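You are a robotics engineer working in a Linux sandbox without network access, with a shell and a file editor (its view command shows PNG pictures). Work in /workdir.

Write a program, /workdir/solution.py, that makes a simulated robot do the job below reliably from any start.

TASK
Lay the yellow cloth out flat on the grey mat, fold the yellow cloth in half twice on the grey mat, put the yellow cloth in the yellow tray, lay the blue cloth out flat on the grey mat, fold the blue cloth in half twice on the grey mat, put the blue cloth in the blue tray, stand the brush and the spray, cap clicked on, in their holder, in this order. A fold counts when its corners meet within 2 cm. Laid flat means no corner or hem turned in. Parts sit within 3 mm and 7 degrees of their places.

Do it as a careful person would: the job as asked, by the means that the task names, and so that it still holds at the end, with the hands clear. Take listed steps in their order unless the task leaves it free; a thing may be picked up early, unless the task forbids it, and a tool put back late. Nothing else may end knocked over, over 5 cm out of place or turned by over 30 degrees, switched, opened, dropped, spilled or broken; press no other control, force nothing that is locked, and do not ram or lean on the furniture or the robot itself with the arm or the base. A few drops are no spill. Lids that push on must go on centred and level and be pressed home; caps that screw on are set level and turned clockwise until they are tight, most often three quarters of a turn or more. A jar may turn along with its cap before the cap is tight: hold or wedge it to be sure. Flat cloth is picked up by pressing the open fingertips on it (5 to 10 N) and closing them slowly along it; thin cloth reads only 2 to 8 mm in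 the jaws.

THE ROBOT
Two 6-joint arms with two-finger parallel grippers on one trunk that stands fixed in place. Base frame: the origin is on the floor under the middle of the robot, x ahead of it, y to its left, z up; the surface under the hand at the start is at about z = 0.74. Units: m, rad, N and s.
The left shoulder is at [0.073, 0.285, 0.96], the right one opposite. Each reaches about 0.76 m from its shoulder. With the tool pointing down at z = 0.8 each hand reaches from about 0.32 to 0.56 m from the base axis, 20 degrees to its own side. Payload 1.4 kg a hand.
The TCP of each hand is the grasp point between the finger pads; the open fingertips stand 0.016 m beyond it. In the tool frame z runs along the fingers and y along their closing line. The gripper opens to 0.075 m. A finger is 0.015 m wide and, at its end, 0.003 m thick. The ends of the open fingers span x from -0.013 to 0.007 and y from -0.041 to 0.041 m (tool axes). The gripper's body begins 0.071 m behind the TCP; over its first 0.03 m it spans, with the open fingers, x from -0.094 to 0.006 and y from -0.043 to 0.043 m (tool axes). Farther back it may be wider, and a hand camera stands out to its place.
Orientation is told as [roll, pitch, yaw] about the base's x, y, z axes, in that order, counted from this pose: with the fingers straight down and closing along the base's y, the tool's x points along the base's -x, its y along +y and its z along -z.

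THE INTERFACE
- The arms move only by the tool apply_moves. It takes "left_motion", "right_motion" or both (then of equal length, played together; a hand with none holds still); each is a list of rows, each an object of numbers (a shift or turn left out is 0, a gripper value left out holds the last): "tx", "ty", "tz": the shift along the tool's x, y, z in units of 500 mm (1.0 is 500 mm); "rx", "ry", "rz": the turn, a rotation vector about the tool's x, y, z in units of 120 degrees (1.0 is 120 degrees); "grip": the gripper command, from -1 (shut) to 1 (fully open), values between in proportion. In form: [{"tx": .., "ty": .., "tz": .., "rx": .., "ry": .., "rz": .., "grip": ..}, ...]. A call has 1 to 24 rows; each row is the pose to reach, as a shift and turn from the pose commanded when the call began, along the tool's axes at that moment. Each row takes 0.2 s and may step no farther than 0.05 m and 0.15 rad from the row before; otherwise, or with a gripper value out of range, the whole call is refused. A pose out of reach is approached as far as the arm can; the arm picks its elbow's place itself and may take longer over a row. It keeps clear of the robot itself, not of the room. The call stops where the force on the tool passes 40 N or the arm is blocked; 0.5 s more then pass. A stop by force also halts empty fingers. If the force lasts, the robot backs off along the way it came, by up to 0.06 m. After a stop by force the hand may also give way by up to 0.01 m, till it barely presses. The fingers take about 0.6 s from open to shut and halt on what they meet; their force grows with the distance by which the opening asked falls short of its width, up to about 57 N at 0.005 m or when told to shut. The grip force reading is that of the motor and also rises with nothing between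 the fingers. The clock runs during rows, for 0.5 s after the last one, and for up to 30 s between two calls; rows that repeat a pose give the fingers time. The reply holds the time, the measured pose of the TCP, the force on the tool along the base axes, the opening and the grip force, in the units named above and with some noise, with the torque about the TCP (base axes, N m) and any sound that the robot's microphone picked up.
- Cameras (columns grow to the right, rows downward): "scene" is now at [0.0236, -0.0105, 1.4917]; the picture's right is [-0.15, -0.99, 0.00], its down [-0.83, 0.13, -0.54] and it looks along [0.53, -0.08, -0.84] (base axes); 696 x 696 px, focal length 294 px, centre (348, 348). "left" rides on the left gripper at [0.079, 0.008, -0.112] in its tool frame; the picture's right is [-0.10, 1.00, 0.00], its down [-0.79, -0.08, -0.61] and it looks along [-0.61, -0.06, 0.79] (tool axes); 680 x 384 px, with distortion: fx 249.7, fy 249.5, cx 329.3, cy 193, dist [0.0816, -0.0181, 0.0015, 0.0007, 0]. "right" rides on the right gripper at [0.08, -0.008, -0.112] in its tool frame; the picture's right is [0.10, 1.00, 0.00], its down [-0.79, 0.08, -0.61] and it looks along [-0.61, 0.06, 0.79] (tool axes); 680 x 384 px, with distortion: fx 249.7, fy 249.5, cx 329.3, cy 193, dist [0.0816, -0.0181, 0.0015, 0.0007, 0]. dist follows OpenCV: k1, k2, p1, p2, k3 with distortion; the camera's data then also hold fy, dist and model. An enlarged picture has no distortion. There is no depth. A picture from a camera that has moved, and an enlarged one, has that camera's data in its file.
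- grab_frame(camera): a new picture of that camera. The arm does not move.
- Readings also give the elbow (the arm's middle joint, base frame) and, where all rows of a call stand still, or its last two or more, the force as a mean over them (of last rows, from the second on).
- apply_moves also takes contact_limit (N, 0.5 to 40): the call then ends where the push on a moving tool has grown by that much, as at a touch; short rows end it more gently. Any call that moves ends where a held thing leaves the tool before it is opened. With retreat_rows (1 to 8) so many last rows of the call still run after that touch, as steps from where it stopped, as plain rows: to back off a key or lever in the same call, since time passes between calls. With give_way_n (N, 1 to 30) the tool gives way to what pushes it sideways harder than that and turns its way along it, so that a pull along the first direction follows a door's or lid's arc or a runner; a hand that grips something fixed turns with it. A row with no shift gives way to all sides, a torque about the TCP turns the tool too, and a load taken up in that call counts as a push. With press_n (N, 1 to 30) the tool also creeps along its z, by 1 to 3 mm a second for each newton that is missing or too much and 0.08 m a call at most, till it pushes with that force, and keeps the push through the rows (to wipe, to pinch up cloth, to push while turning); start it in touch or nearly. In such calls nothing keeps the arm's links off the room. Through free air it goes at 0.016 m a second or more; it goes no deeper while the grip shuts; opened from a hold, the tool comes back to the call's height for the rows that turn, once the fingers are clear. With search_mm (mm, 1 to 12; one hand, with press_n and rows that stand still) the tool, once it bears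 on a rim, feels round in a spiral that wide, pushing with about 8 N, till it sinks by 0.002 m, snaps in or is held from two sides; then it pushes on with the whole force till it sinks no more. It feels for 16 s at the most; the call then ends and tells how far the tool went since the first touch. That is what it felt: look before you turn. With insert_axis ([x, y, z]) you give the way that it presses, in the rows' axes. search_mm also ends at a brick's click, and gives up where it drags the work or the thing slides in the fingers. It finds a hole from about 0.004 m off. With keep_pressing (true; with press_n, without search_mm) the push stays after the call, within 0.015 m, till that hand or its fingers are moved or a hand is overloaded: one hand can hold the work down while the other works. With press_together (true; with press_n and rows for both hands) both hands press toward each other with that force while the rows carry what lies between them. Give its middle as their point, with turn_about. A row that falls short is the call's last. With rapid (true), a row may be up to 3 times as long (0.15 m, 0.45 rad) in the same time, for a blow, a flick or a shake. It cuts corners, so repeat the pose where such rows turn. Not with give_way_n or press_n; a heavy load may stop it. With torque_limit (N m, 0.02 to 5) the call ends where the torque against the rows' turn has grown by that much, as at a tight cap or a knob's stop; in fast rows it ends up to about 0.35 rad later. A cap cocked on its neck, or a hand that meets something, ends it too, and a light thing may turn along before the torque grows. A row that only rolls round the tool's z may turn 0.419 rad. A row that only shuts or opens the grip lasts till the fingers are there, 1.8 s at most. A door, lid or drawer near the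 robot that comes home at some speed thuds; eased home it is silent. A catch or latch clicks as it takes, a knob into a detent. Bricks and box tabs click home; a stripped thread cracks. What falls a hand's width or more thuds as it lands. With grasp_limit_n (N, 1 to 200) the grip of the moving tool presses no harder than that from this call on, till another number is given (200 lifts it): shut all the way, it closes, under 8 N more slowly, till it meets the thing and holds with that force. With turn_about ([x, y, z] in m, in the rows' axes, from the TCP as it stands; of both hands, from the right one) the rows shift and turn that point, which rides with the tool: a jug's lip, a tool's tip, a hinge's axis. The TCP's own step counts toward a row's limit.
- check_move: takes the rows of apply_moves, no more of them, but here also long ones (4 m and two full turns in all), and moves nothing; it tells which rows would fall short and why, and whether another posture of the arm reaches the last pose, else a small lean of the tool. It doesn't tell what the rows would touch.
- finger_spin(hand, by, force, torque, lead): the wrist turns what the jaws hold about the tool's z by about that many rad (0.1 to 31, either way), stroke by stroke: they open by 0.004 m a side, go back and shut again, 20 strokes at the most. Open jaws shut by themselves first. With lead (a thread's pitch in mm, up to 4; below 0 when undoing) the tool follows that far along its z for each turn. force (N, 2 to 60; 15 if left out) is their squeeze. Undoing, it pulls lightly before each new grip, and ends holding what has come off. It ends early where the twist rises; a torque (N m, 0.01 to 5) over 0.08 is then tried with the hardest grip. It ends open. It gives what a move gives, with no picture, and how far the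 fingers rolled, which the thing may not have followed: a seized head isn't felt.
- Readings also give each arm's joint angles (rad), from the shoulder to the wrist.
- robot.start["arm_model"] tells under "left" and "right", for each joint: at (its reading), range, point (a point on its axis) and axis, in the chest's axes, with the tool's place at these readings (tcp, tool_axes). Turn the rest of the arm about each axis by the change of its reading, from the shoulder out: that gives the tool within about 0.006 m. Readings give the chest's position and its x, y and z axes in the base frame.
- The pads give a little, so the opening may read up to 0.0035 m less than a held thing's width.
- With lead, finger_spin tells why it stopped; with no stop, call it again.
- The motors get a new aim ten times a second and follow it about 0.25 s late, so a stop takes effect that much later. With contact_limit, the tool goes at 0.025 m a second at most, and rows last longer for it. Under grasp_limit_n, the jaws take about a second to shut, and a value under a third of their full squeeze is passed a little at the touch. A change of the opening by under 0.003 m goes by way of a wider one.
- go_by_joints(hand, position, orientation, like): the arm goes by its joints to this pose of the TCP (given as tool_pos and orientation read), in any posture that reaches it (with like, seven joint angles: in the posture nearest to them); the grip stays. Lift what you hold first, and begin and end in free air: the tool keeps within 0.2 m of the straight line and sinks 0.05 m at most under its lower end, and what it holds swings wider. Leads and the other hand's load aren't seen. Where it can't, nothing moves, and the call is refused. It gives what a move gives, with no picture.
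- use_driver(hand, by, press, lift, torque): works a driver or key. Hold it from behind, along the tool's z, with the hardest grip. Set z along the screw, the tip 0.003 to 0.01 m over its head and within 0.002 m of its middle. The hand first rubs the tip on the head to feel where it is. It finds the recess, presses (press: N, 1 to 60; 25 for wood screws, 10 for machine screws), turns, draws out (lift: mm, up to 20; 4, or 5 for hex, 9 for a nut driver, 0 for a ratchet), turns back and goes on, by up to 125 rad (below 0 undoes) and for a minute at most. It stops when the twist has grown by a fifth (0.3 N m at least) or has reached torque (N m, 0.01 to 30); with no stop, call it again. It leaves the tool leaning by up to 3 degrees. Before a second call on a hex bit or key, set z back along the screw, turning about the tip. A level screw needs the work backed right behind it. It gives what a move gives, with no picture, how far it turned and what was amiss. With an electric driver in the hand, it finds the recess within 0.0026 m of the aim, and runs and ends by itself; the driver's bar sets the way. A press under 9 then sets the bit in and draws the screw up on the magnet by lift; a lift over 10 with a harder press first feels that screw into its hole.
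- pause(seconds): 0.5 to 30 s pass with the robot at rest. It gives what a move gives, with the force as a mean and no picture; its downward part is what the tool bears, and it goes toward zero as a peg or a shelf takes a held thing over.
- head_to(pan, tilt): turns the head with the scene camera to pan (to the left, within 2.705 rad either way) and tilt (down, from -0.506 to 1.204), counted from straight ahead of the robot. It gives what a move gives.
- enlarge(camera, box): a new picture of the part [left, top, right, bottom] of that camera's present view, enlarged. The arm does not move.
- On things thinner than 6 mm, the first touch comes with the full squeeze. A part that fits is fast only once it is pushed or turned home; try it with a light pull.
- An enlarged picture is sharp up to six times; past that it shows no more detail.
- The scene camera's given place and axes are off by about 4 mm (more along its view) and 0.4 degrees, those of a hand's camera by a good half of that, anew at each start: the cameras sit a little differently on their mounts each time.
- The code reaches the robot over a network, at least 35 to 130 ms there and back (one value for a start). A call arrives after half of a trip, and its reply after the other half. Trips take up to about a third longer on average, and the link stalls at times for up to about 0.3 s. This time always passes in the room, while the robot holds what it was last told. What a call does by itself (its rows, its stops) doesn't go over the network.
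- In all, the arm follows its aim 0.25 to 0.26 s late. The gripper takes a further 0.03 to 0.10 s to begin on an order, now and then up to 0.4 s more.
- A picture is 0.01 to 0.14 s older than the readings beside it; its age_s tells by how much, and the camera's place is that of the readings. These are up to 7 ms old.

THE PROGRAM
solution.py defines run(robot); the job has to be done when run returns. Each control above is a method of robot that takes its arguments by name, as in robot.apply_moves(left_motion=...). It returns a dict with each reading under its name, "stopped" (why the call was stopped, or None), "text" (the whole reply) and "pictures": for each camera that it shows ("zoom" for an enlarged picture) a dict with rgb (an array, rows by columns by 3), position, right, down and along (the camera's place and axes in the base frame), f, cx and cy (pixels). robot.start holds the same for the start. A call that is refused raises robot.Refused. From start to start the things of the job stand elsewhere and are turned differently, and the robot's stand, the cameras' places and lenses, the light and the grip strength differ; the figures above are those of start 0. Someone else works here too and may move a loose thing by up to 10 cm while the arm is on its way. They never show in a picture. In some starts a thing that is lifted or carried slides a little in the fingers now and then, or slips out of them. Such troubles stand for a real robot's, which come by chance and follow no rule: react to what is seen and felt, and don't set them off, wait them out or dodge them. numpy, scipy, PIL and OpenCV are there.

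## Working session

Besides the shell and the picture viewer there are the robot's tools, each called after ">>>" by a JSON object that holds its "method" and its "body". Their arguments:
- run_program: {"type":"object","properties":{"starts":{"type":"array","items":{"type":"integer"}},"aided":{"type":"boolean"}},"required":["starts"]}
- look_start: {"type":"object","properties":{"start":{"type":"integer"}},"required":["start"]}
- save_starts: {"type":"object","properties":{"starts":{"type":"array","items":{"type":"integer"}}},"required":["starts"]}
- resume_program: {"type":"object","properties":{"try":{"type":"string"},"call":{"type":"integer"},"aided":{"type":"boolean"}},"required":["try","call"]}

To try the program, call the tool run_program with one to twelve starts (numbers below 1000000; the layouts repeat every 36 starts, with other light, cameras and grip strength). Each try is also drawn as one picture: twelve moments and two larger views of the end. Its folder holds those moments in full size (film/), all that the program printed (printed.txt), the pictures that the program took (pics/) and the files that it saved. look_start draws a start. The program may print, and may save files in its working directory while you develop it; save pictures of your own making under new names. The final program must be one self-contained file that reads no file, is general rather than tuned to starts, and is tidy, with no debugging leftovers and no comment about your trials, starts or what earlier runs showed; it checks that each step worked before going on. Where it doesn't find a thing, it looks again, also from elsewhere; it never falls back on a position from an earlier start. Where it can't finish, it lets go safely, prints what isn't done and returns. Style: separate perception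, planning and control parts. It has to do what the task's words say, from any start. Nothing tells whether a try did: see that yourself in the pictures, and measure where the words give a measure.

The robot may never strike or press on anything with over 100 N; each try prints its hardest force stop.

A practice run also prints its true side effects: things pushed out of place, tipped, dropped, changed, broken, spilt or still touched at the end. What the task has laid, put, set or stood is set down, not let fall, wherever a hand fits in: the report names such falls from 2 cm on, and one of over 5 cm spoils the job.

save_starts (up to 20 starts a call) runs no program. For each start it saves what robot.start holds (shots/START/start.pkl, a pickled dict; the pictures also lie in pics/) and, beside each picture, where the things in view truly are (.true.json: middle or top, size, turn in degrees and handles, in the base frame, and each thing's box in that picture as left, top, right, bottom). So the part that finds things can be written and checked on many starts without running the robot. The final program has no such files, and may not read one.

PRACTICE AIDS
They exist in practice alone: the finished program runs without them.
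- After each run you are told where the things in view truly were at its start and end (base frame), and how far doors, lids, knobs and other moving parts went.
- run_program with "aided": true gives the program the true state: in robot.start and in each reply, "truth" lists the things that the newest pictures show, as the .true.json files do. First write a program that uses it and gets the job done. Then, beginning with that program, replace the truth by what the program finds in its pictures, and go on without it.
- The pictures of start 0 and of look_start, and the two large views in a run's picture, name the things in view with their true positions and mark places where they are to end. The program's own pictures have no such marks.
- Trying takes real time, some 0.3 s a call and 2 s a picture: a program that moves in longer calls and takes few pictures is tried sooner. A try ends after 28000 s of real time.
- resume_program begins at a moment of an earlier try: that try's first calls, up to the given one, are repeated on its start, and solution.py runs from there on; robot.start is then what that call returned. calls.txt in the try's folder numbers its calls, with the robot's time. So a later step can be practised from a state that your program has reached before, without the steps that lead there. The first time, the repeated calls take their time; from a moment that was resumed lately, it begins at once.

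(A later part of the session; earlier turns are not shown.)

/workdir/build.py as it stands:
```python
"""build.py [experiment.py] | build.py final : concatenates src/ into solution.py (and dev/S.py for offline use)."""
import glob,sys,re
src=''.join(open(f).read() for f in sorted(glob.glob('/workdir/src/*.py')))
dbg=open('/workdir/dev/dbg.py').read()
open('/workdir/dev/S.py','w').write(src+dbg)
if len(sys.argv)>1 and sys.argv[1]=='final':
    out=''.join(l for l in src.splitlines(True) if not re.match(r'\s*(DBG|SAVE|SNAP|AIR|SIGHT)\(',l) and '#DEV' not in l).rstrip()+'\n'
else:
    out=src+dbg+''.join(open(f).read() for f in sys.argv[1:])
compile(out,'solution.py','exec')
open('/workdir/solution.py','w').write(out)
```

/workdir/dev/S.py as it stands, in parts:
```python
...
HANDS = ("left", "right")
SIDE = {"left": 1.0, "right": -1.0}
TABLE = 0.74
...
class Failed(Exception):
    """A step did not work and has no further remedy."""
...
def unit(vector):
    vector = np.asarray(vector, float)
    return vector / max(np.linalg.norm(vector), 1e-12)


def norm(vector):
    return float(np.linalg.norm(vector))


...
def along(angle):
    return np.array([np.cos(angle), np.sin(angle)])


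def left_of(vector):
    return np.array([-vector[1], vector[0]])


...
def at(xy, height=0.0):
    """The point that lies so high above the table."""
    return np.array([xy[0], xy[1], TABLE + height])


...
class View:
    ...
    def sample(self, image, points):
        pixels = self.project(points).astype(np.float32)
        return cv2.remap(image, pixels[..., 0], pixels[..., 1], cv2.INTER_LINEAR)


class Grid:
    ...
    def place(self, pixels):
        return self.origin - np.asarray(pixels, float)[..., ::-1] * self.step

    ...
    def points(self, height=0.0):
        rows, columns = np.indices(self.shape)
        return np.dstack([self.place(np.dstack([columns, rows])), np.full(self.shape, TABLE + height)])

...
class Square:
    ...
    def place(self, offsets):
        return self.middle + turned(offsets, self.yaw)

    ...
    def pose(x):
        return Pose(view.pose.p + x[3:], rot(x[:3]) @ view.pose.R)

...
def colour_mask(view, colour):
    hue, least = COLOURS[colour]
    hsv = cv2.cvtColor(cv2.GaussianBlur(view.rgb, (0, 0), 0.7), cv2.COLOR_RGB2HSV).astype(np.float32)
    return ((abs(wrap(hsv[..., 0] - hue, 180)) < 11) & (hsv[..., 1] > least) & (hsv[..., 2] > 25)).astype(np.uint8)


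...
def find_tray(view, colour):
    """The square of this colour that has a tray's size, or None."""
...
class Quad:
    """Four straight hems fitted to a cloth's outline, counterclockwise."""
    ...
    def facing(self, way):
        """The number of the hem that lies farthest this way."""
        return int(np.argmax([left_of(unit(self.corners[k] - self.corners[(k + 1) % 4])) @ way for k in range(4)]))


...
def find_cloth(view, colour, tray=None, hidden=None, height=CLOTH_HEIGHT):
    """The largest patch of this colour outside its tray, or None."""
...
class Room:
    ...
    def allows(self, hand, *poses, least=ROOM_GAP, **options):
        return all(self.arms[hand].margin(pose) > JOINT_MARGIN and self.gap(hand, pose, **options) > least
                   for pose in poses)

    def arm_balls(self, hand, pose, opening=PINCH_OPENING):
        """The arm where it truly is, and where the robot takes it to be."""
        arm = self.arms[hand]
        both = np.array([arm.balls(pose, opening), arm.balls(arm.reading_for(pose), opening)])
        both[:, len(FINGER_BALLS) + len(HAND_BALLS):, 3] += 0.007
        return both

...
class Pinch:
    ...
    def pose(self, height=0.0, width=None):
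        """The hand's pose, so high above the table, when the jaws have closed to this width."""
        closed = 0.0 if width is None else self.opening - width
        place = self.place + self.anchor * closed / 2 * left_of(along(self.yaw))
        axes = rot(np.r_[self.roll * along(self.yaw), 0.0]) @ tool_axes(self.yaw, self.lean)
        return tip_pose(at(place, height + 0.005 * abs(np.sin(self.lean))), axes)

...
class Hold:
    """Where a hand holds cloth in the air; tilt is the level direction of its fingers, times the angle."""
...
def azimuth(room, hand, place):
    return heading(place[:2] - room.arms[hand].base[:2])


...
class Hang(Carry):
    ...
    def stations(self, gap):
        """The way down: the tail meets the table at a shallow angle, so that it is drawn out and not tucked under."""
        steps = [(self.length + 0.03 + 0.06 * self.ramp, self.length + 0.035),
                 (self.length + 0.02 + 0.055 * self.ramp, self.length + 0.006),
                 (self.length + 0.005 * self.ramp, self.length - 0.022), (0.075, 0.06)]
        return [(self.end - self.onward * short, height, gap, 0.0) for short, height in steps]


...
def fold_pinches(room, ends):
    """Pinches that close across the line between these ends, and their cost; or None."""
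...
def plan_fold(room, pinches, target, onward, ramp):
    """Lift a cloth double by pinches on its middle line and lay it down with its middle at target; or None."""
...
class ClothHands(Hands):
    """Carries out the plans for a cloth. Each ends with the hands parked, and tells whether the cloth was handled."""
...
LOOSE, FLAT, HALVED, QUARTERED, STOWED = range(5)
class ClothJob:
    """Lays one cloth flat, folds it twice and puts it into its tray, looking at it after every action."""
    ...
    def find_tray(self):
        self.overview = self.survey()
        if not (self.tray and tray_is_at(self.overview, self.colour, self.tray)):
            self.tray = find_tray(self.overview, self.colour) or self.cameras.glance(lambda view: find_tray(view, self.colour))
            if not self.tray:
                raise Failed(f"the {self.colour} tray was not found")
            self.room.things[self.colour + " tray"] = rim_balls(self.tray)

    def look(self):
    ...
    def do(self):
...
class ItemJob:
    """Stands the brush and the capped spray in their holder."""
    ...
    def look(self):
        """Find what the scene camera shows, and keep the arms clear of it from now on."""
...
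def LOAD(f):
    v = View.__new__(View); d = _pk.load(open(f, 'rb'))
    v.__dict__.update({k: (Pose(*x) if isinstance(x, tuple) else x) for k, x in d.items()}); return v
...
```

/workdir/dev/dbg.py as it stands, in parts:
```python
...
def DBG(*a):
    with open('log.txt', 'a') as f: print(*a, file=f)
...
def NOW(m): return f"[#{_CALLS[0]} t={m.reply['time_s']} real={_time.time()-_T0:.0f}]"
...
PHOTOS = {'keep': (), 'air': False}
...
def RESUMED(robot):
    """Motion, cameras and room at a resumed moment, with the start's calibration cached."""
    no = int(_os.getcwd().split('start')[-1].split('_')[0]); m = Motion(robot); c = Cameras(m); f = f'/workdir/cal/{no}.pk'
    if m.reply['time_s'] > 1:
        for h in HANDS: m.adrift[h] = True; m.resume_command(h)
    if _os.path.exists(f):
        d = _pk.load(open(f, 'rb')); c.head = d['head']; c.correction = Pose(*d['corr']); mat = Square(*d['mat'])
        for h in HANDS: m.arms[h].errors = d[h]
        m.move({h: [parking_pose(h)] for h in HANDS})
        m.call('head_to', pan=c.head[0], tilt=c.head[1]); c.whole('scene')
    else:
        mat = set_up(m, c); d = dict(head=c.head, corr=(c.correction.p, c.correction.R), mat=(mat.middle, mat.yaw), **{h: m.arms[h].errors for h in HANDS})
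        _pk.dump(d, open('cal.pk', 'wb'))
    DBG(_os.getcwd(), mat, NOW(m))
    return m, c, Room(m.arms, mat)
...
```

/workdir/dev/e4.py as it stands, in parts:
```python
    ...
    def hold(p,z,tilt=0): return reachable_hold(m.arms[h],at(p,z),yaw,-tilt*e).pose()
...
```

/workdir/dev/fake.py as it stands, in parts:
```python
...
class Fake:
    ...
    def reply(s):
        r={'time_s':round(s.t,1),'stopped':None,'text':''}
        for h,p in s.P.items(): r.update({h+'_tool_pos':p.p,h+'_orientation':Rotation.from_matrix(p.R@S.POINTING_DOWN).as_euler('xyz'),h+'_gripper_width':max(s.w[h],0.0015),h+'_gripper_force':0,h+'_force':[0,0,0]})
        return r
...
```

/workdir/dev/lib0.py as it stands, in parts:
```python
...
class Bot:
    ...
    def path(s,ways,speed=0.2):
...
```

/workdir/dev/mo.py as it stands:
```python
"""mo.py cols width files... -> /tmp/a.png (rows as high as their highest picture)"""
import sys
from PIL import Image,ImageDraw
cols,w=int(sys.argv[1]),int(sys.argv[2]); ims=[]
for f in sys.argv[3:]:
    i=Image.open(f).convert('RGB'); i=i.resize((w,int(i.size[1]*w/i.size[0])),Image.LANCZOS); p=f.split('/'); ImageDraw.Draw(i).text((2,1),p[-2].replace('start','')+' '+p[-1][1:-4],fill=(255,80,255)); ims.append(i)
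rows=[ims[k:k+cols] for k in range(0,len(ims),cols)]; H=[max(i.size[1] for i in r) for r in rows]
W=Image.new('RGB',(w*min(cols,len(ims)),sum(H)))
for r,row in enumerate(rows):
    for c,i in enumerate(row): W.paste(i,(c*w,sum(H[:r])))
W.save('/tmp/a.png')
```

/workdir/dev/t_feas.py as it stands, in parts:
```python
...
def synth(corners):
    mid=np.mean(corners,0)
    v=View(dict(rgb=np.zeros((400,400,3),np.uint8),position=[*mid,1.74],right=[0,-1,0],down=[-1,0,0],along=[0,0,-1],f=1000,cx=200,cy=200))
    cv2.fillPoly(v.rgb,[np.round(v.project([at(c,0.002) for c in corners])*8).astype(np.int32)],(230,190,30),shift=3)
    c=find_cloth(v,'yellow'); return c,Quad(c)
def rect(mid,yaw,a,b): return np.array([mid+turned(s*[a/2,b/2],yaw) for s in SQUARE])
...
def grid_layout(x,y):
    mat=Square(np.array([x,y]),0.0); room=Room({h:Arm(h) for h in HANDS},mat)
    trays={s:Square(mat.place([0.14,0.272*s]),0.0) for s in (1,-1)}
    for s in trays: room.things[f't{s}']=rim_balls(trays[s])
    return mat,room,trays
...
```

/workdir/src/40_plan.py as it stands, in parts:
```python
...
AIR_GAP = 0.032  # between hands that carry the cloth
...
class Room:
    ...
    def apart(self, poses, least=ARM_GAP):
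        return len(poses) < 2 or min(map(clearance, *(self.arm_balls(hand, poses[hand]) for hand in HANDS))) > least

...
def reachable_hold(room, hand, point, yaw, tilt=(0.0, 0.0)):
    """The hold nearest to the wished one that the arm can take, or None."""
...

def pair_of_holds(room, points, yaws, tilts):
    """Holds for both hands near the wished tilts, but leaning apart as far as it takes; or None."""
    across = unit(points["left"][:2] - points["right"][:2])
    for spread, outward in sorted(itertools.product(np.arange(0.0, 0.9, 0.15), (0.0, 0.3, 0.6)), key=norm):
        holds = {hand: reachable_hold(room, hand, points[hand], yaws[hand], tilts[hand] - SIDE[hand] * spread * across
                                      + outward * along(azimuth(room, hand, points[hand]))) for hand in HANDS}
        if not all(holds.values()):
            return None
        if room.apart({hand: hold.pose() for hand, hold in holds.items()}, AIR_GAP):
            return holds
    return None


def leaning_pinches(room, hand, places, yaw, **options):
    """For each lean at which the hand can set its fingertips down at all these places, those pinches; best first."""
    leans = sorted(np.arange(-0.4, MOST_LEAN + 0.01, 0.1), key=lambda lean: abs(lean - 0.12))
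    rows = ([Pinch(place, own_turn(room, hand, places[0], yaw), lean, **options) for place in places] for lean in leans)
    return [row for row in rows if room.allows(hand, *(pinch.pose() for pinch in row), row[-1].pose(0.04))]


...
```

```bash
cd /workdir && cat > /tmp/t.py <<'EOF'
import sys; sys.path.insert(0,'/workdir/dev')
from t_feas import *
import S
mat,room,trays=grid_layout(0.433,0.16)
cl,q=synth(rect(mat.middle,0.02,0.25,0.25))
k=q.facing(np.array([0.,1.])); pair=fold_pinches(room,q.midpoints[[k,k-2]])
old=S.pair_way
def pw(room,stations,yaws,leans):
    r=old(room,stations,yaws,leans)
    print('  ',len(stations),bool(r),[bool(old(room,[s],yaws,leans)) for s in stations],[bool(old(room,[a,b],yaws,leans)) for a,b in zip(stations,stations[1:])])
    return r
S.pair_way=pw
for ang,off in ((-80,[0.024,-0.075]),(-70,[0.0,-0.057]),(-70,[0.019,-0.057]),(-110,[0.0,-0.057]),(-120,[0.0,-0.041])):
  for r in (1,0.55):
    print(ang,off,r); plan_fold(room,pair[1],mat.place(off),along(np.radians(ang)),r)
EOF
python3 /tmp/t.py
```

```text
-80 [0.024, -0.075] 1
   1 False [False] []
-80 [0.024, -0.075] 0.55
   1 False [False] []
-70 [0.0, -0.057] 1
   1 True [True] []
   1 True [True] []
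   9 False [True, True, True, True, False, False, True, True, True] [True, True, True, False, False, False, True, True]
-70 [0.0, -0.057] 0.55
   1 True [True] []
   1 True [True] []
   9 False [True, True, True, True, False, False, True, True, True] [True, True, True, False, False, False, True, True]
-70 [0.019, -0.057] 1
   1 True [True] []
   1 True [True] []
   9 False [True, True, True, True, False, True, True, True, True] [True, True, True, False, False, True, True, True]
-70 [0.019, -0.057] 0.55
   1 True [True] []
   1 True [True] []
   9 False [True, True, True, True, False, True, True, True, True] [True, True, True, False, False, True, True, True]
-110 [0.0, -0.057] 1
   1 False [False] []
-110 [0.0, -0.057] 0.55
   1 True [True] []
   1 False [False] []
-120 [0.0, -0.041] 1
   1 False [False] []
-120 [0.0, -0.041] 0.55
   1 True [True] []
   1 True [True] []
   9 True [True, True, True, True, True, True, True, True, True] [True, True, True, True, True, True, True, True]
```

```bash
cd /workdir && cat > /tmp/t.py <<'EOF'
import sys; sys.path.insert(0,'/workdir/dev')
from t_feas import *
import S
mat,room,trays=grid_layout(0.433,0.16)
def brute(middle,height,turn):
    opts={}
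    for h in HANDS:
        pt=at(middle+SIDE[h]*0.1125*along(np.pi/2+turn),height); yaw=-SIDE[h]*np.pi/2+turn; b=azimuth(room,h,pt); yaw=np.clip(yaw,b-1.8,b+1.8)
        opts[h]=[(t,room.arm_balls(h,Hold(pt,yaw,np.array(t)).pose())) for t in itertools.product(np.arange(-0.9,0.91,0.3).round(1),repeat=2) if norm(t)<1.0 and room.allows(h,Hold(pt,yaw,np.array(t)).pose())]
        print(h,pt.round(3),round(yaw,2),[tuple(map(float,t)) for t,_ in opts[h]])
    r=sorted(((round(min(map(clearance,a,b)),3),ta,tb) for ta,a in opts['left'] for tb,b in opts['right']),reverse=True)
    print([(c,tuple(map(float,a)),tuple(map(float,b))) for c,a,b in r[:8]])
for ang,off,short,hgt in ((-70,[0,-0.057],0.16,0.103),(-80,[0.024,-0.075],0.21,0.12),(-80,[0.0,-0.075],0.21,0.12),(-90,[0.0,-0.095],0.21,0.12)):
    o=along(np.radians(ang)); print(ang); brute(mat.place(off)+o*(0.0375-short),hgt,np.radians(ang))
EOF
python3 /tmp/t.py
```

```text
-70
left [0.497 0.257 0.843] -1.9 [(-0.0, -0.3), (-0.0, -0.0), (-0.0, 0.3), (-0.0, 0.6), (0.3, -0.6), (0.3, -0.3), (0.3, -0.0), (0.3, 0.3), (0.3, 0.6), (0.3, 0.9), (0.6, -0.6), (0.6, -0.3), (0.6, -0.0), (0.6, 0.3), (0.6, 0.6), (0.9, -0.3), (0.9, -0.0), (0.9, 0.3)]
right [0.285 0.18  0.843] 0.35 [(-0.3, 0.6), (-0.3, 0.9), (-0.0, 0.6), (0.3, 0.3)]
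[(0.067, (0.3, -0.6), (-0.3, 0.9)), (0.064, (-0.0, -0.3), (0.3, 0.3)), (0.06, (0.3, -0.6), (0.3, 0.3)), (0.056, (0.6, -0.6), (-0.3, 0.9)), (0.054, (0.3, -0.6), (-0.0, 0.6)), (0.051, (0.6, -0.6), (-0.0, 0.6)), (0.049, (0.3, -0.3), (0.3, 0.3)), (0.049, (-0.0, -0.3), (-0.0, 0.6))]
-80
left [0.538 0.274 0.86 ] -1.85 [(-0.0, -0.3), (-0.0, -0.0), (-0.0, 0.3), (0.3, -0.6), (0.3, -0.3), (0.3, -0.0), (0.3, 0.3), (0.3, 0.6), (0.3, 0.9), (0.6, -0.6), (0.6, -0.3), (0.6, -0.0), (0.6, 0.3), (0.6, 0.6), (0.9, -0.3), (0.9, -0.0), (0.9, 0.3)]
right [0.316 0.235 0.86 ] 0.17 [(-0.3, 0.9), (-0.0, 0.6), (-0.0, 0.9), (0.3, 0.6)]
[(0.077, (-0.0, -0.3), (0.3, 0.6)), (0.066, (0.3, -0.6), (0.3, 0.6)), (0.054, (0.3, -0.3), (0.3, 0.6)), (0.054, (0.3, -0.6), (-0.0, 0.9)), (0.052, (-0.0, -0.3), (-0.0, 0.9)), (0.049, (0.6, -0.6), (-0.0, 0.9)), (0.047, (-0.0, -0.0), (0.3, 0.6)), (0.042, (-0.0, -0.0), (-0.0, 0.9))]
-80
left [0.514 0.274 0.86 ] -1.86 [(-0.0, -0.3), (-0.0, -0.0), (-0.0, 0.3), (-0.0, 0.6), (0.3, -0.6), (0.3, -0.3), (0.3, -0.0), (0.3, 0.3), (0.3, 0.6), (0.3, 0.9), (0.6, -0.6), (0.6, -0.3), (0.6, -0.0), (0.6, 0.3), (0.6, 0.6), (0.9, -0.3), (0.9, -0.0), (0.9, 0.3)]
right [0.292 0.235 0.86 ] 0.17 [(-0.3, 0.9), (-0.0, 0.6), (-0.0, 0.9), (0.3, 0.6)]
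[(0.078, (-0.0, -0.3), (0.3, 0.6)), (0.066, (0.3, -0.6), (0.3, 0.6)), (0.058, (-0.0, -0.0), (0.3, 0.6)), (0.054, (0.3, -0.3), (0.3, 0.6)), (0.054, (0.3, -0.6), (-0.0, 0.9)), (0.052, (-0.0, -0.3), (-0.0, 0.9)), (0.049, (0.6, -0.6), (-0.0, 0.9)), (0.042, (-0.0, -0.0), (-0.0, 0.9))]
-90
left [0.546 0.238 0.86 ] -1.93 [(-0.0, -0.3), (-0.0, -0.0), (0.3, -0.9), (0.3, -0.6), (0.3, -0.3), (0.3, -0.0), (0.3, 0.3), (0.3, 0.6), (0.3, 0.9), (0.6, -0.6), (0.6, -0.3), (0.6, -0.0), (0.6, 0.3), (0.6, 0.6), (0.9, -0.3), (0.9, -0.0), (0.9, 0.3)]
right [0.32  0.238 0.86 ] 0.0 [(-0.3, 0.9), (-0.0, 0.6), (-0.0, 0.9), (0.3, 0.6)]
[(0.065, (0.3, -0.9), (0.3, 0.6)), (0.063, (-0.0, -0.3), (0.3, 0.6)), (0.057, (0.3, -0.9), (-0.0, 0.9)), (0.049, (0.3, -0.6), (0.3, 0.6)), (0.042, (0.3, -0.9), (-0.3, 0.9)), (0.039, (0.3, -0.3), (0.3, 0.6)), (0.034, (0.3, -0.0), (0.3, 0.6)), (0.033, (-0.0, -0.3), (-0.0, 0.9))]
```

```bash
cd /workdir && python3 - <<'EOF'
p='/workdir/src/40_plan.py'; s=open(p).read()
a=s.index("def pair_of_holds("); b=s.index("def leaning_pinches(")
s=s[:a]+'''def pair_of_holds(room, points, yaws, tilts):
    """Holds for both hands near the wished tilts, but leaning apart as far as it takes; or None."""
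    line = unit(points["left"][:2] - points["right"][:2])
    spreads = [spread * line for spread in np.arange(0.0, 0.9, 0.15)] + [np.array([0.0, spread]) for spread in (0.2, 0.4)]
    for spread, outward in sorted(itertools.product(spreads, (0.0, 0.3, 0.6)), key=lambda pair: norm(np.r_[pair])):
        holds = {hand: reachable_hold(room, hand, points[hand], yaws[hand], tilts[hand] - SIDE[hand] * spread
                                      + outward * along(azimuth(room, hand, points[hand]))) for hand in HANDS}
        if all(holds.values()) and room.apart({hand: hold.pose() for hand, hold in holds.items()}, AIR_GAP):
            return holds
        if not all(holds.values()) and not spread.any():
            break
    return None


'''+s[b:]
open(p,'w').write(s)
EOF
python3 build.py dev/e12.py; (python3 dev/t_feas.py 0.383 0.483 > /tmp/f1.txt 2>&1; echo done >> /tmp/f1.txt) & python3 dev/t_feas.py 0.433 0.533 > /tmp/f2.txt 2>&1; wait; cat /tmp/f1.txt /tmp/f2.txt
```

```text
[ 0.383 -0.04 ] | f1 (60, 0.6) f2 (0, 1.0) [0.05 0.05] st (45, 0.2) | f1 (-60, 0.6) f2 (0, 1.0) [ 0.05 -0.05] st (-45, 0.1) 10s
[0.383 0.01 ] | f1 (60, 0.6) f2 (0, 1.0) [0.05 0.05] st (45, 0.1) | f1 (-60, 0.6) f2 (0, 1.0) [ 0.05 -0.05] st (-45, 0.1) 11s
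[0.383 0.06 ] | f1 (60, 0.6) f2 (0, 1.0) [0.05 0.05] st (45, 0.1) | f1 (-60, 0.5) f2 (0, 1.0) [ 0.05 -0.05] st (-45, 0.2) 10s
[0.383 0.11 ] | f1 (70, 1.0) f2 (0, 1.0) [0.05 0.05] st (45, 0.1) | f1 (-60, 0.6) f2 (0, 1.0) [ 0.05 -0.05] st (-45, 0.3) 6s
[0.383 0.16 ] | f1 (70, 1.0) f2 (0, 1.0) [0.05 0.05] st (45, 0.1) | f1 (70, 1.0) f2 (-70, 1.0) [ 0.08 -0.04] st (-45, 0.7) 13s
[ 0.483 -0.04 ] | f1 (70, 1.0) f2 (0, 1.0) [-0.05  0.05] st (45, 0.2) | f1 (-60, 1.0) f2 (0, 1.0) [-0.05 -0.05] st (-45, 0.1) 3s
[0.483 0.01 ] | f1 (60, 1.0) f2 (0, 1.0) [-0.05  0.05] st (45, 0.1) | f1 (-60, 1.0) f2 (0, 1.0) [-0.05 -0.05] st (-45, 0.1) 2s
[0.483 0.06 ] | f1 (60, 1.0) f2 (0, 1.0) [-0.05  0.05] st (45, 0.1) | f1 (-70, 1.0) f2 (0, 1.0) [-0.05 -0.05] st (-45, 0.2) 3s
[0.483 0.11 ] | f1 (60, 1.0) f2 (0, 1.0) [-0.05  0.05] st (45, 0.1) | f1 (-70, 1.0) f2 (0, 1.0) [-0.05 -0.05] st (-45, 0.3) 3s
[0.483 0.16 ] | f1 (80, 1.0) f2 (0, 1.0) [-0.05  0.05] st (45, 0.1) | f1 (-80, 0.6) f2 (0, 1.0) [-0.05 -0.05] st (-45, 0.4) 6s
done
[ 0.433 -0.04 ] | f1 (60, 1.0) f2 (0, 1.0) [0.   0.05] st (45, 0.2) | f1 (-60, 1.0) f2 (0, 1.0) [ 0.   -0.05] st (-45, 0.1) 3s
[0.433 0.01 ] | f1 (60, 1.0) f2 (0, 1.0) [0.   0.05] st (45, 0.1) | f1 (-60, 1.0) f2 (0, 1.0) [ 0.   -0.05] st (-45, 0.1) 3s
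[0.433 0.06 ] | f1 (60, 1.0) f2 (0, 1.0) [0.   0.05] st (45, 0.1) | f1 (-60, 1.0) f2 (0, 1.0) [ 0.   -0.05] st (-45, 0.2) 3s
[0.433 0.11 ] | f1 (60, 1.0) f2 (0, 1.0) [0.   0.05] st (45, 0.1) | f1 (-70, 1.0) f2 (0, 1.0) [ 0.   -0.05] st (-45, 0.3) 3s
[0.433 0.16 ] | f1 (60, 1.0) f2 (0, 1.0) [0.   0.05] st (45, 0.1) | f1 (-70, 1.0) f2 (0, 1.0) [ 0.   -0.05] st (-45, 0.4) 3s
[ 0.533 -0.04 ] | f1 (80, 1.0) f2 (0, 1.0) [-0.05  0.05] st (45, 0.4) | f1 (-80, 1.0) f2 (0, 1.0) [-0.05 -0.05] st (-45, 0.2) 6s
[0.533 0.01 ] | f1 (80, 1.0) f2 (0, 1.0) [-0.05  0.05] st (45, 0.3) | f1 (-80, 1.0) f2 (0, 1.0) [-0.05 -0.05] st (-45, 0.3) 8s
[0.533 0.06 ] | f1 (80, 1.0) f2 (0, 1.0) [-0.05  0.05] st (45, 0.2) | f1 (-80, 1.0) f2 (0, 1.0) [-0.05 -0.05] st (-45, 0.4) 6s
[0.533 0.11 ] | f1 (100, 1.0) f2 (0, 1.0) [-0.05  0.05] st (45, 0.1) | f1 (-80, 1.0) f2 (0, 1.0) [-0.05 -0.05] st (-45, 0.5) 6s
[0.533 0.16 ] | f1 None | f1 None 0s
```

```bash
cd /workdir && cat > dev/e18.py <<'EOF'
LIMIT = 420
LANES = {0: ('yellow', 23), 2: ('yellow', 23), 5: ('yellow', 18), 6: ('yellow', 28), 9: ('yellow', 18), 12: ('yellow', 28), 15: ('blue', 23),
         1: ('blue', 18), 4: ('blue', 23), 24: ('blue', 28), 10: ('blue', 23), 7: ('blue', 18)}
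_START = [0]
def DEV_HOOK(job):
    t = job.hands.motion.reply['time_s'] - _START[0]
    if job.state == LOOSE and t > LIMIT - 110 and job.cloth.area > 0.058 and job.last[:4] != 'fold': job.state = FLAT; DBG('FORCED flat')
    if job.state == LOOSE and job.last == 'fold1' and job.cloth.area < 0.036 and job.quad.hem_gaps.max() < 0.012: job.state = HALVED; DBG('FORCED halved')
    if job.state == LOOSE and job.last == 'fold2' and t > LIMIT - 150: job.state = QUARTERED; DBG('FORCED quartered')
    if t > LIMIT - 50 * (job.state == LOOSE): raise Failed('time')
    PHOTOS['keep'] = {LOOSE: ('raised', 'reopened'), FLAT: (), HALVED: ('lifted', 'down', 'free'), QUARTERED: ('closed', 'down')}[job.state]; PHOTOS['air'] = job.state == HALVED
def run(robot):
    try:
        no = int(_os.getcwd().split('start')[-1].split('_')[0]); col, ClothHands.ALL_LAYERS = LANES[no]
        m, c, room = RESUMED(robot); DBG(LANES[no]); _START[0] = m.reply['time_s'] - 40
        jobs = {cc: ClothJob(m, c, room, cc, s) for cc, s in (('yellow', 1), ('blue', -1))}
        for j in jobs.values(): j.find_tray()
        ItemJob(m, c, room).look()
        jobs[col].do(); DBG('DONE', NOW(m))
        if m.reply['time_s'] < LIMIT - 140: jobs['blue' if col == 'yellow' else 'yellow'].do(); DBG('DONE', NOW(m))
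    except Failed as e: DBG('FAILED', e)
    except Exception:
        import traceback; DBG(traceback.format_exc())
EOF
sed -i "s/    if _os.path.exists(f):/    if _os.path.exists(f) and m.reply['time_s'] > 1:/" dev/dbg.py
sed 's/LIMIT = 420/LIMIT = 260/' dev/e18.py > /tmp/e.py; python3 build.py /tmp/e.py
```

```text
(no output)
```

>>> {"method": "resume_program", "body": {"try": "024_start0", "call": 123}}

```text
start 0: the program ran to its end; ended at 334 s after 114 calls; force stops 0; side effects: none; picture: runs/032_start0/film.png
truly, at the start (base frame, m): yellow cloth middle [0.34, 0.263, 0.753]; grey mat top [0.433, 0.01, 0.74], turned -90.0 degrees; yellow tray top [0.573, 0.282, 0.744], turned -90.0 degrees; blue cloth middle [0.4, -0.291, 0.752]; blue tray top [0.573, -0.262, 0.744], turned -90.0 degrees; screen spray middle [0.371, -0.538, 0.786], turned -27.0 degrees; dust brush middle [0.495, -0.501, 0.787], turned 123.0 degrees; spray cap middle [0.325, -0.314, 0.754], turned 64.0 degrees; parcel box right front ear middle [0.297, -0.701, 0.741], turned to -0.0 degrees (shut 90.0, open 0.0); parcel box inner wall middle [0.418, -0.648, 0.741], turned to -0.0 degrees (shut 90.0, open 0.0); mended phone middle [0.468, -0.565, 0.748], turned -174.0 degrees; parcel box wall top middle [0.418, -0.675, 0.741], turned to -0.0 degrees (shut 90.0, open 0.0); parcel box front wall middle [0.418, -0.703, 0.741], turned to -0.0 degrees (shut 90.0, open 0.0); parcel box right side middle [0.297, -0.793, 0.741], turned to 0.0 degrees (shut 90.0, open 0.0); parcel box middle [0.418, -0.793, 0.741], turned -180.0 degrees
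truly, at the end (base frame, m): yellow cloth middle [0.493, -0.002, 0.747]; grey mat top [0.433, 0.01, 0.74], turned -90.0 degrees; yellow tray top [0.573, 0.282, 0.744], turned -90.0 degrees; blue cloth middle [0.4, -0.291, 0.752]; blue tray top [0.573, -0.262, 0.744], turned -90.0 degrees; screen spray middle [0.371, -0.538, 0.786], turned -27.0 degrees; dust brush middle [0.495, -0.501, 0.787], turned 123.0 degrees; spray cap middle [0.325, -0.314, 0.754], turned 64.0 degrees
truly, parts that move: parcel box right front ear turns from 90 (shut) to 0 (open) degrees: -0 at the start, -0 to -0 on the way, -0 at the end; parcel box inner wall turns from 90 (shut) to 0 (open) degrees: -0 at the start, -0 to -0 on the way, -0 at the end; parcel box wall top turns from 90 (shut) to 0 (open) degrees: -0 at the start, -0 to -0 on the way, -0 at the end; parcel box front wall turns from 90 (shut) to 0 (open) degrees: -0 at the start, -0 to -0 on the way, -0 at the end; parcel box right side turns from 90 (shut) to 0 (open) degrees: 0 at the start, 0 to 0 on the way, 0 at the end
```

```bash
cd /workdir; cut -c1-230 runs/032_start0/log.txt | grep -v carried; ls runs/032_start0/*.jpg | xargs -n1 basename | tr '\n' ' '
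```

```text
/workdir/runs/032_start0 Square(middle=array([0.4346, 0.0114]), yaw=0.0) [#5 t=161.7 real=6]
('yellow', 23)
look {'brush': [0.4978, -0.5018, 0.0], 'spray': [0.374, -0.5382, 0.0], 'cap': [0.3279, -0.3131, 0.0]} [#8 t=161.7 real=12]
SEEN yellow heap d003 A=628 len [252, 254, 242, 255] cgap [14, 3, 2, 1] hgap 6 tips [0.0, 1.0, 1.0, 0.9] over -31 [#10 t=161.7 real=16]
STATE 0
 landed 4.0 l [0.557 0.112] z=1.9 tilt=0.1 w=0.0 g=44 F=[ 4. -2.  4.] | r [0.316 0.123] z=2.3 tilt=-0.1 w=0.0 g=44 F=[-2. -2.  6.] t=173.7 #16 miss [[1.9, 0.5], [-2.0, -0.8]]
 slid l [0.557 0.111] z=2.0 tilt=0.1 w=0.0 g=44 F=[ 5. -2.  3.] | r [0.307 0.127] z=1.6 tilt=-0.6 w=0.0 g=44 F=[5. 1. 7.] t=175.5 #17 [[2.0, -0.0], [-11.0, 3.0]] [[0.0, 0.0], [-14.0, 0.0]]
SEEN yellow stretch d005 A=635 len [250, 252, 253, 254] cgap [14, 1, 0, 3] hgap 3 tips [0.0, 1.0, 1.0, 0.7] over -35 [#22 t=181.8 real=49]
STATE 0
 landed 7.0 l [ 0.355 -0.075] z=1.1 tilt=-0.1 w=50.3 g=0 F=[ 3. -4.  9.] t=190.3 #28 miss [[1.0, -1.4]]
 closed l [ 0.362 -0.067] z=0.6 tilt=-1.9 w=2.1 g=13 F=[ 1. -5. 10.] t=192.7 #29
 landed 4.0 l [ 0.37  -0.055] z=1.0 tilt=-0.0 w=2.1 g=13 F=[ 2. -2.  7.] t=197.1 #34 miss [[-2.2, 1.1]]
SEEN yellow corner_lift d009 A=592 len [232, 261, 263, 226] cgap [0, 8, 3, 13] hgap 7 tips [0.6, 1.0, 1.0, 0.7] over -26 [#40 t=204.1 real=102]
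STATE 0
 landed 4.0 l [0.301 0.093] z=0.3 tilt=-0.0 w=0.0 g=44 F=[-1.  0.  7.] | r [ 0.326 -0.097] z=1.5 tilt=0.0 w=0.0 g=44 F=[-0. -1.  9.] t=210.9 #44 miss [[-3.0, 1.9], [-0.7, -0.9]]
 slid l [0.301 0.093] z=0.3 tilt=-0.0 w=0.0 g=44 F=[-1.  0.  8.] | r [ 0.334 -0.123] z=1.3 tilt=-0.4 w=0.0 g=44 F=[1. 4. 6.] t=213.2 #45 [[-3.0, 2.0], [8.0, -27.0]] [[0.0, 0.0], [4.0, -28.0]]
SEEN yellow stretch d011 A=613 len [245, 238, 256, 254] cgap [6, 4, 4, 2] hgap 3 tips [0.6, 0.8, 1.0, 1.0] over -26 [#50 t=218.4 real=127]
STATE 0
 hem [[0.544, -0.132], [0.543, 0.123]] 1.45 0.0 (np.float64(1.0), 1.0)
 landed 7.0 l [0.508 0.112] z=0.4 tilt=-0.2 w=50.3 g=0 F=[ 2. -1.  8.] | r [ 0.51  -0.122] z=1.4 tilt=-0.2 w=50.0 g=0 F=[6. 3. 8.] t=226.7 #55 miss [[-1.0, -0.4], [0.7, 0.9]]
 closed l [0.507 0.112] z=-0.0 tilt=-0.3 w=2.0 g=57 F=[-0.  1.  9.] | r [ 0.511 -0.123] z=1.2 tilt=-0.2 w=2.2 g=8 F=[-2. -1.  8.] t=229.6 #56
 gap 0.236 0.232
 pressed l [0.472 0.117] z=0.6 tilt=-0.3 w=2.0 g=57 F=[-1.  1.  7.] | r [ 0.473 -0.119] z=1.3 tilt=-0.4 w=2.2 g=7 F=[ 0. -1.  7.] t=241.7 #63
 spread l [0.527 0.116] z=2.0 tilt=-1.7 w=50.1 g=0 F=[-6.  2.  4.] | r [ 0.527 -0.118] z=2.9 tilt=1.9 w=49.7 g=0 F=[-7. -1.  4.] t=244.5 #64
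SEEN yellow hang d013 A=628 len [250, 254, 249, 250] cgap [2, 2, 1, 5] hgap 3 tips [0.9, 0.9, 1.0, 0.5] over -31 [#68 t=249.3 real=199]
STATE 1
 fold1 60.0 {'left': ([0.434, 0.116], 0.2), 'right': ([0.434, -0.108], 0.2)}
 landed 7.0 l [0.433 0.115] z=0.0 tilt=-0.1 w=50.2 g=0 F=[ 1. -1. 11.] | r [ 0.434 -0.109] z=0.9 tilt=0.1 w=49.8 g=0 F=[-2. -0. 10.] t=256.1 #72 miss [[-0.8, -0.8], [-0.4, -0.3]]
 closed l [0.434 0.114] z=-0.3 tilt=-0.1 w=2.6 g=7 F=[-1.  1. 10.] | r [ 0.435 -0.108] z=1.0 tilt=-0.1 w=2.0 g=12 F=[ 0. -1. 11.] t=258.9 #73
SEEN yellow fold1 d015 A=325 len [269, 127, 252, 125] cgap [14, 4, 2, 1] hgap 12 tips [0.5, 1.0, 0.9, 0.9] over -30 [#83 t=280.7 real=290]
STATE 0
 drag 0.055 right [ 0.548 -0.015] [ 0.555 -0.109  0.752] 4
 landed 7.0 r [ 0.547 -0.014] z=1.9 tilt=0.3 w=40.2 g=0 F=[-8. -3. 10.] t=287.3 #87 miss [[-0.5, 0.4]]
 closed r [ 0.545 -0.011] z=1.6 tilt=1.4 w=3.0 g=34 F=[-3. -2. 11.] t=290.1 #88
SEEN yellow drag d017 A=262 len [192, 135, 223, 128] cgap [9, 2, 20, 1] hgap 11 tips [0.4, 0.8, 0.0, 0.9] over -20 [#95 t=301.6 real=358]
STATE 0
 hem [[0.573, -0.124], [0.497, 0.091]] -0.18 0.21 (np.float64(1.0), 1.0)
 landed 7.0 l [0.472 0.067] z=0.5 tilt=0.0 w=50.1 g=0 F=[ 2. -1.  9.] | r [ 0.537 -0.113] z=2.1 tilt=0.5 w=50.4 g=0 F=[0. 0. 6.] t=310.5 #101 miss [[1.0, -0.1], [-2.9, -0.7]]
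 closed l [0.47  0.066] z=0.8 tilt=-0.3 w=7.7 g=35 F=[-3.  2. 10.] | r [ 0.531 -0.113] z=2.0 tilt=1.8 w=3.6 g=10 F=[-1. -1.  5.] t=313.8 #102
 gap 0.231 0.232
 pressed l [0.474 0.114] z=3.1 tilt=0.2 w=6.3 g=26 F=[-0. -1.  5.] | r [ 0.475 -0.114] z=2.1 tilt=-0.6 w=3.5 g=10 F=[3. 1. 7.] t=326.5 #109
 spread l [0.528 0.116] z=1.6 tilt=-1.9 w=50.3 g=0 F=[-6.  2.  6.] | r [ 0.517 -0.117] z=1.9 tilt=4.0 w=50.1 g=0 F=[-2.  1.  9.] t=329.5 #110
SEEN yellow hang d019 A=258 len [102, 240, 121, 236] cgap [7, 4, 5, 20] hgap 14 tips [0.9, 0.0, 0.3, 0.0] over -32 [#114 t=334.1 real=490]
STATE 0
FAILED time
d003_heap.jpg d005_stretch.jpg d006_snap_raised.jpg d007_snap_reopened.jpg d009_corner_lift.jpg d011_stretch.jpg d013_hang.jpg d015_fold1.jpg d017_drag.jpg d019_hang.jpg 
```

```bash
cd /workdir && python3 dev/mo.py 4 1600 runs/032_start0/d0{05,06,07,09,11,13,15,17}*.jpg
```

```text
(no output)
```

View /tmp/a.png

```text
read_image /tmp/a.png failed: ret.returncode=1, ret.stderr=b'convert: the picture is 6400x3200 pixels; each side may be at most 4096\n'
```

```bash
cd /workdir && python3 dev/mo.py 4 420 runs/032_start0/d0{05,06,07,09,11,13,15,17}*.jpg
```

```text
(no output)
```

View /tmp/a.png

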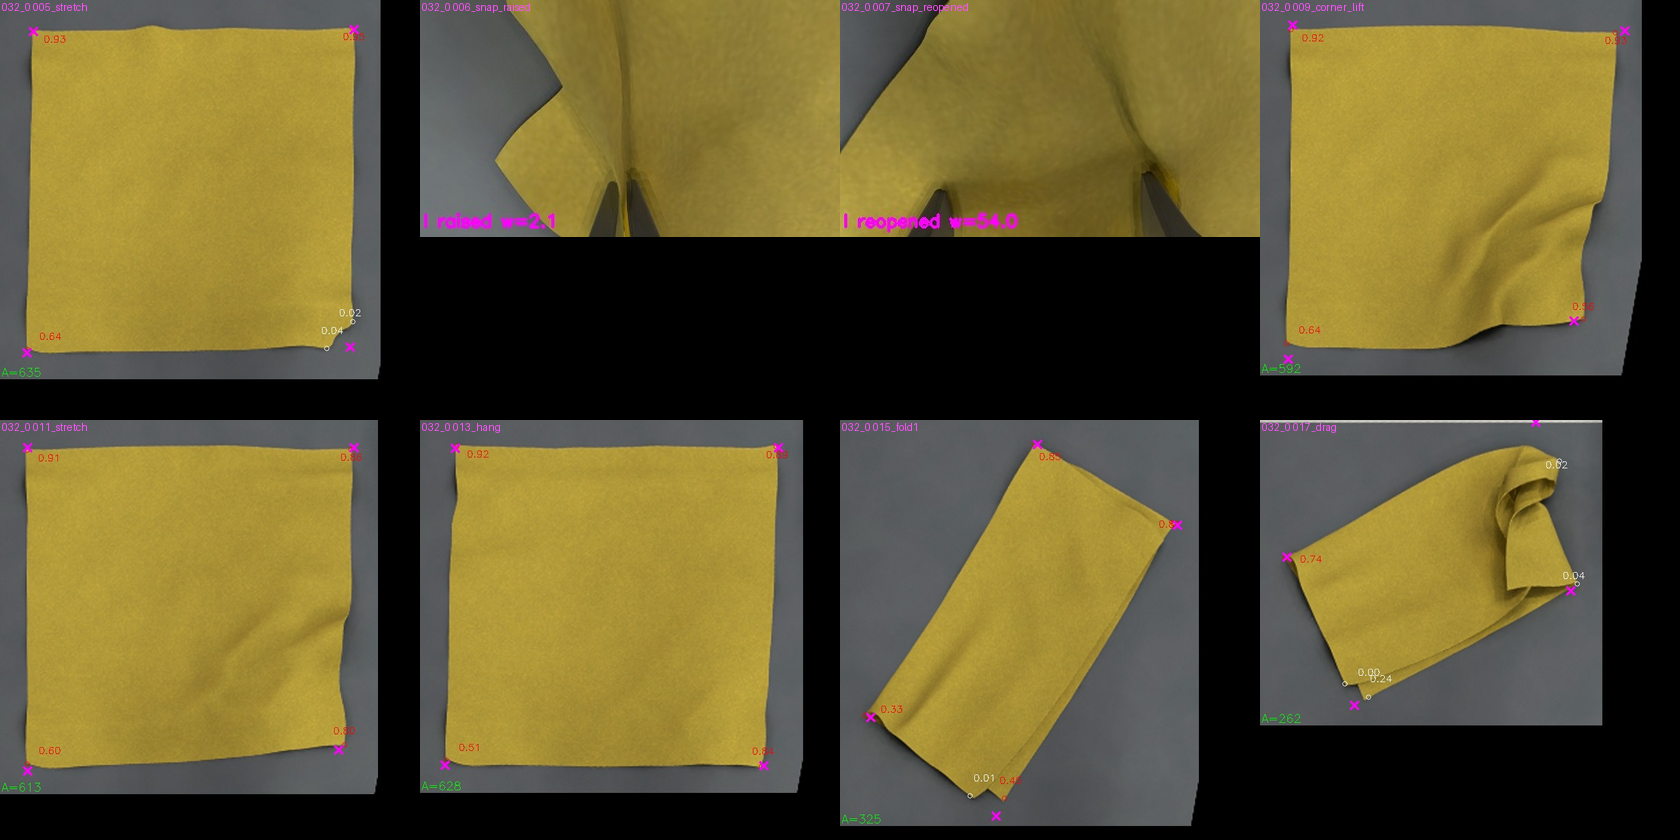

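```bash
cd /workdir && cat > dev/shade.py <<'EOF'
"""shade.py cols files.pk : rectified high-contrast views of cloths."""
import sys,glob; sys.path.insert(0,'/workdir/dev')
from S import *
ims=[]; cols=int(sys.argv[1]); step=float(sys.argv[2])
for f in sys.argv[3:]:
    v=LOAD(f); col='yellow' if colour_mask(v,'yellow').sum()>colour_mask(v,'blue').sum() else 'blue'
    c=find_cloth(v,col); q=Quad(c); k=int(q.lengths.argmax()); u=unit(q.corners[(k+1)%4]-q.corners[k]); u=u*np.sign(-u[1]); n=left_of(u)
    a,b=np.meshgrid(np.arange(-0.15,0.15,step) if 'fold2' not in f else np.arange(-0.085,0.085,step),np.arange(0.085,-0.085,-step))
    P=q.middle+a[...,None]*u+b[...,None]*n
    im=v.sample(v.rgb,np.dstack([P,np.full(a.shape,TABLE+0.002)])).astype(np.float32)
    g=im.max(-1); h,w=g.shape; g=np.clip((g/np.median(g[h//3:-h//3,w//3:-w//3])-1)*400+170,0,255).astype(np.uint8)
    g=cv2.cvtColor(g,cv2.COLOR_GRAY2BGR); cv2.putText(g,f.split('/')[-2][9:]+' '+f.split('/')[-1][:4],(3,14),0,0.5,(255,0,255),1); ims.append(g)
W=max(i.shape[1] for i in ims); ims=[np.pad(i,((0,0),(0,W-i.shape[1]),(0,0))) for i in ims]
while len(ims)%cols: ims.append(ims[0]*0)
cv2.imwrite('/tmp/a.png',np.vstack([np.hstack(ims[k:k+cols]) for k in range(0,len(ims),cols)]))
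EOF
python3 dev/shade.py 1 0.0004 runs/032_start0/d014_fold1.pk; grep -n carried runs/032_start0/log.txt | sed -n 5,8p | cut -c1-250; grep -E '^#(7[4-9]|80)' runs/032_start0/texts.txt | cut -c1-520
```

```text
34: carried l [0.433 0.118] z=121.4 tilt=-0.4 w=2.5 g=6 F=[ 0. -0. -2.] | r [ 0.432 -0.11 ] z=120.1 tilt=0.5 w=2.0 g=11 F=[-4. -2. -3.] t=261.1 #74
35: carried l [0.356 0.079] z=5.0 tilt=-0.0 w=2.2 g=6 F=[-0. -2.  2.] | r [ 0.552 -0.033] z=8.6 tilt=-13.0 w=2.0 g=12 F=[-2. -1.  1.] t=268.2 #76
41: carried r [ 0.556 -0.108] z=14.4 tilt=9.2 w=2.4 g=56 F=[-9. -2.  1.] t=296.4 #90
47: carried l [0.215 0.117] z=226.5 tilt=-0.0 w=6.4 g=27 F=[ 2. -2.  1.] | r [ 0.214 -0.116] z=225.1 tilt=0.0 w=3.5 g=10 F=[3. 2. 2.] t=317.7 #103
#74 apply_moves rows=8 dt=2.2 time_s: 261.1 | left_tool_pos: [0.4318, 0.1152, 0.8793] | left_force: [0.3, -0.3, -1.5] | left_gripper_width: 0.0025 | left_gripper_force: 5.9 | left_joint angles: [0.48, 0.574, 0.0, 1.466, 0.991, 1.386, -1.075] | right_tool_pos: [0.4303, -0.1188, 0.8757] | right_force: [-4.5, -1.6, -3.0] | right_gripper_width: 0.002 | right_gripper_force: 11.4 | right_joint angles: [0.466, 0.625, 0.0, 1.396, 1.068, 1.37, -1.056] | left joints allow a turn about the tool's z of: [0.873, -3.316] | right
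#75 apply_moves rows=24 dt=5.5 time_s: 266.6 | left_tool_pos: [0.3224, 0.026, 0.8061] | left_force: [0.2, -2.5, 1.5] | left_gripper_width: 0.0023 | left_gripper_force: 5.4 | left_joint angles: [0.798, 0.545, 0.0, 1.834, 0.548, 1.621, 0.269] | right_tool_pos: [0.5195, -0.0908, 0.7996] | right_force: [6.1, 2.1, 1.3] | right_gripper_width: 0.002 | right_gripper_force: 12.1 | right_joint angles: [0.45, 0.995, 0.0, 1.052, 1.051, 1.386, -1.744] | left joints allow a turn about the tool's z of: [2.443, -1.745] | right joi
#76 apply_moves rows=5 dt=1.6 time_s: 268.2 | left_tool_pos: [0.3518, 0.0725, 0.7632] | left_force: [-0.1, -1.5, 2.5] | left_gripper_width: 0.0022 | left_gripper_force: 5.6 | left_joint angles: [0.656, 0.609, 0.0, 1.939, 0.365, 1.592, 0.131] | right_tool_pos: [0.5493, -0.0436, 0.7616] | right_force: [-2.5, -1.1, 0.9] | right_gripper_width: 0.002 | right_gripper_force: 12.1 | right_joint angles: [0.504, 1.147, 0.0, 0.93, 0.897, 1.384, -1.735] | left joints allow a turn about the tool's z of: [2.269, -1.92] | right j
#77 apply_moves rows=1 dt=0.8 time_s: 269.0 | left_tool_pos: [0.3518, 0.0725, 0.7633] | left_force: [0.6, -0.2, 2.1] | left_gripper_width: 0.0022 | left_gripper_force: 5.7 | left_joint angles: [0.656, 0.609, 0.0, 1.939, 0.365, 1.59, 0.131] | right_tool_pos: [0.551, -0.0432, 0.7578] | right_force: [6.4, 3.3, 2.7] | right_gripper_width: 0.002 | right_gripper_force: 11.7 | right_joint angles: [0.504, 1.141, 0.0, 0.958, 0.857, 1.388, -1.74] | right joints allow a turn about the tool's z of: [0.698, -0.175]
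#78 apply_moves rows=1 dt=5.6 time_s: 274.6 | left_tool_pos: [0.351, 0.0733, 0.7615] | left_force: [-0.7, -0.8, 0.4] | left_mean force: [-0.82, 0.01, 1.52] | left_gripper_width: 0.0184 | left_gripper_force: 0.0 | left_joint angles: [0.654, 0.613, 0.0, 1.939, 0.365, 1.59, 0.131] | right_tool_pos: [0.5536, -0.0416, 0.7588] | right_force: [2.7, 1.6, 3.2] | right_mean force: [3.08, 1.35, 1.95] | right_gripper_width: 0.0181 | right_gripper_force: 0.1 | right_joint angles: [0.504, 1.143, 0.0, 0.956, 0.846, 1.389, -1.74] 
#79 apply_moves rows=3 dt=1.2 time_s: 275.8 | left_tool_pos: [0.3658, 0.1025, 0.76] | left_force: [3.5, -3.5, -1.5] | left_gripper_width: 0.0184 | left_gripper_force: 0.1 | left_joint angles: [0.567, 0.611, 0.0, 1.951, 0.365, 1.567, 0.045] | right_tool_pos: [0.5602, -0.0224, 0.7587] | right_force: [-8.7, -6.0, 2.7] | right_gripper_width: 0.0182 | right_gripper_force: 0.0 | right_joint angles: [0.529, 1.166, 0.0, 0.922, 0.808, 1.391, -1.735] | left joints allow a turn about the tool's z of: [2.094, -2.094] | right j
#80 apply_moves rows=3 dt=1.2 time_s: 277.0 | left_tool_pos: [0.3668, 0.1027, 0.8098] | left_force: [4.6, -3.1, -2.4] | left_gripper_width: 0.0184 | left_gripper_force: 0.1 | left_joint angles: [0.564, 0.499, 0.0, 1.89, 0.543, 1.566, 0.042] | right_tool_pos: [0.5599, -0.0249, 0.8041] | right_force: [-0.7, -0.3, -1.8] | right_gripper_width: 0.0182 | right_gripper_force: 0.0 | right_joint angles: [0.527, 1.112, 0.0, 0.841, 0.953, 1.391, -1.737] | left joints allow a turn about the tool's z of: [2.094, -2.094] | right
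```

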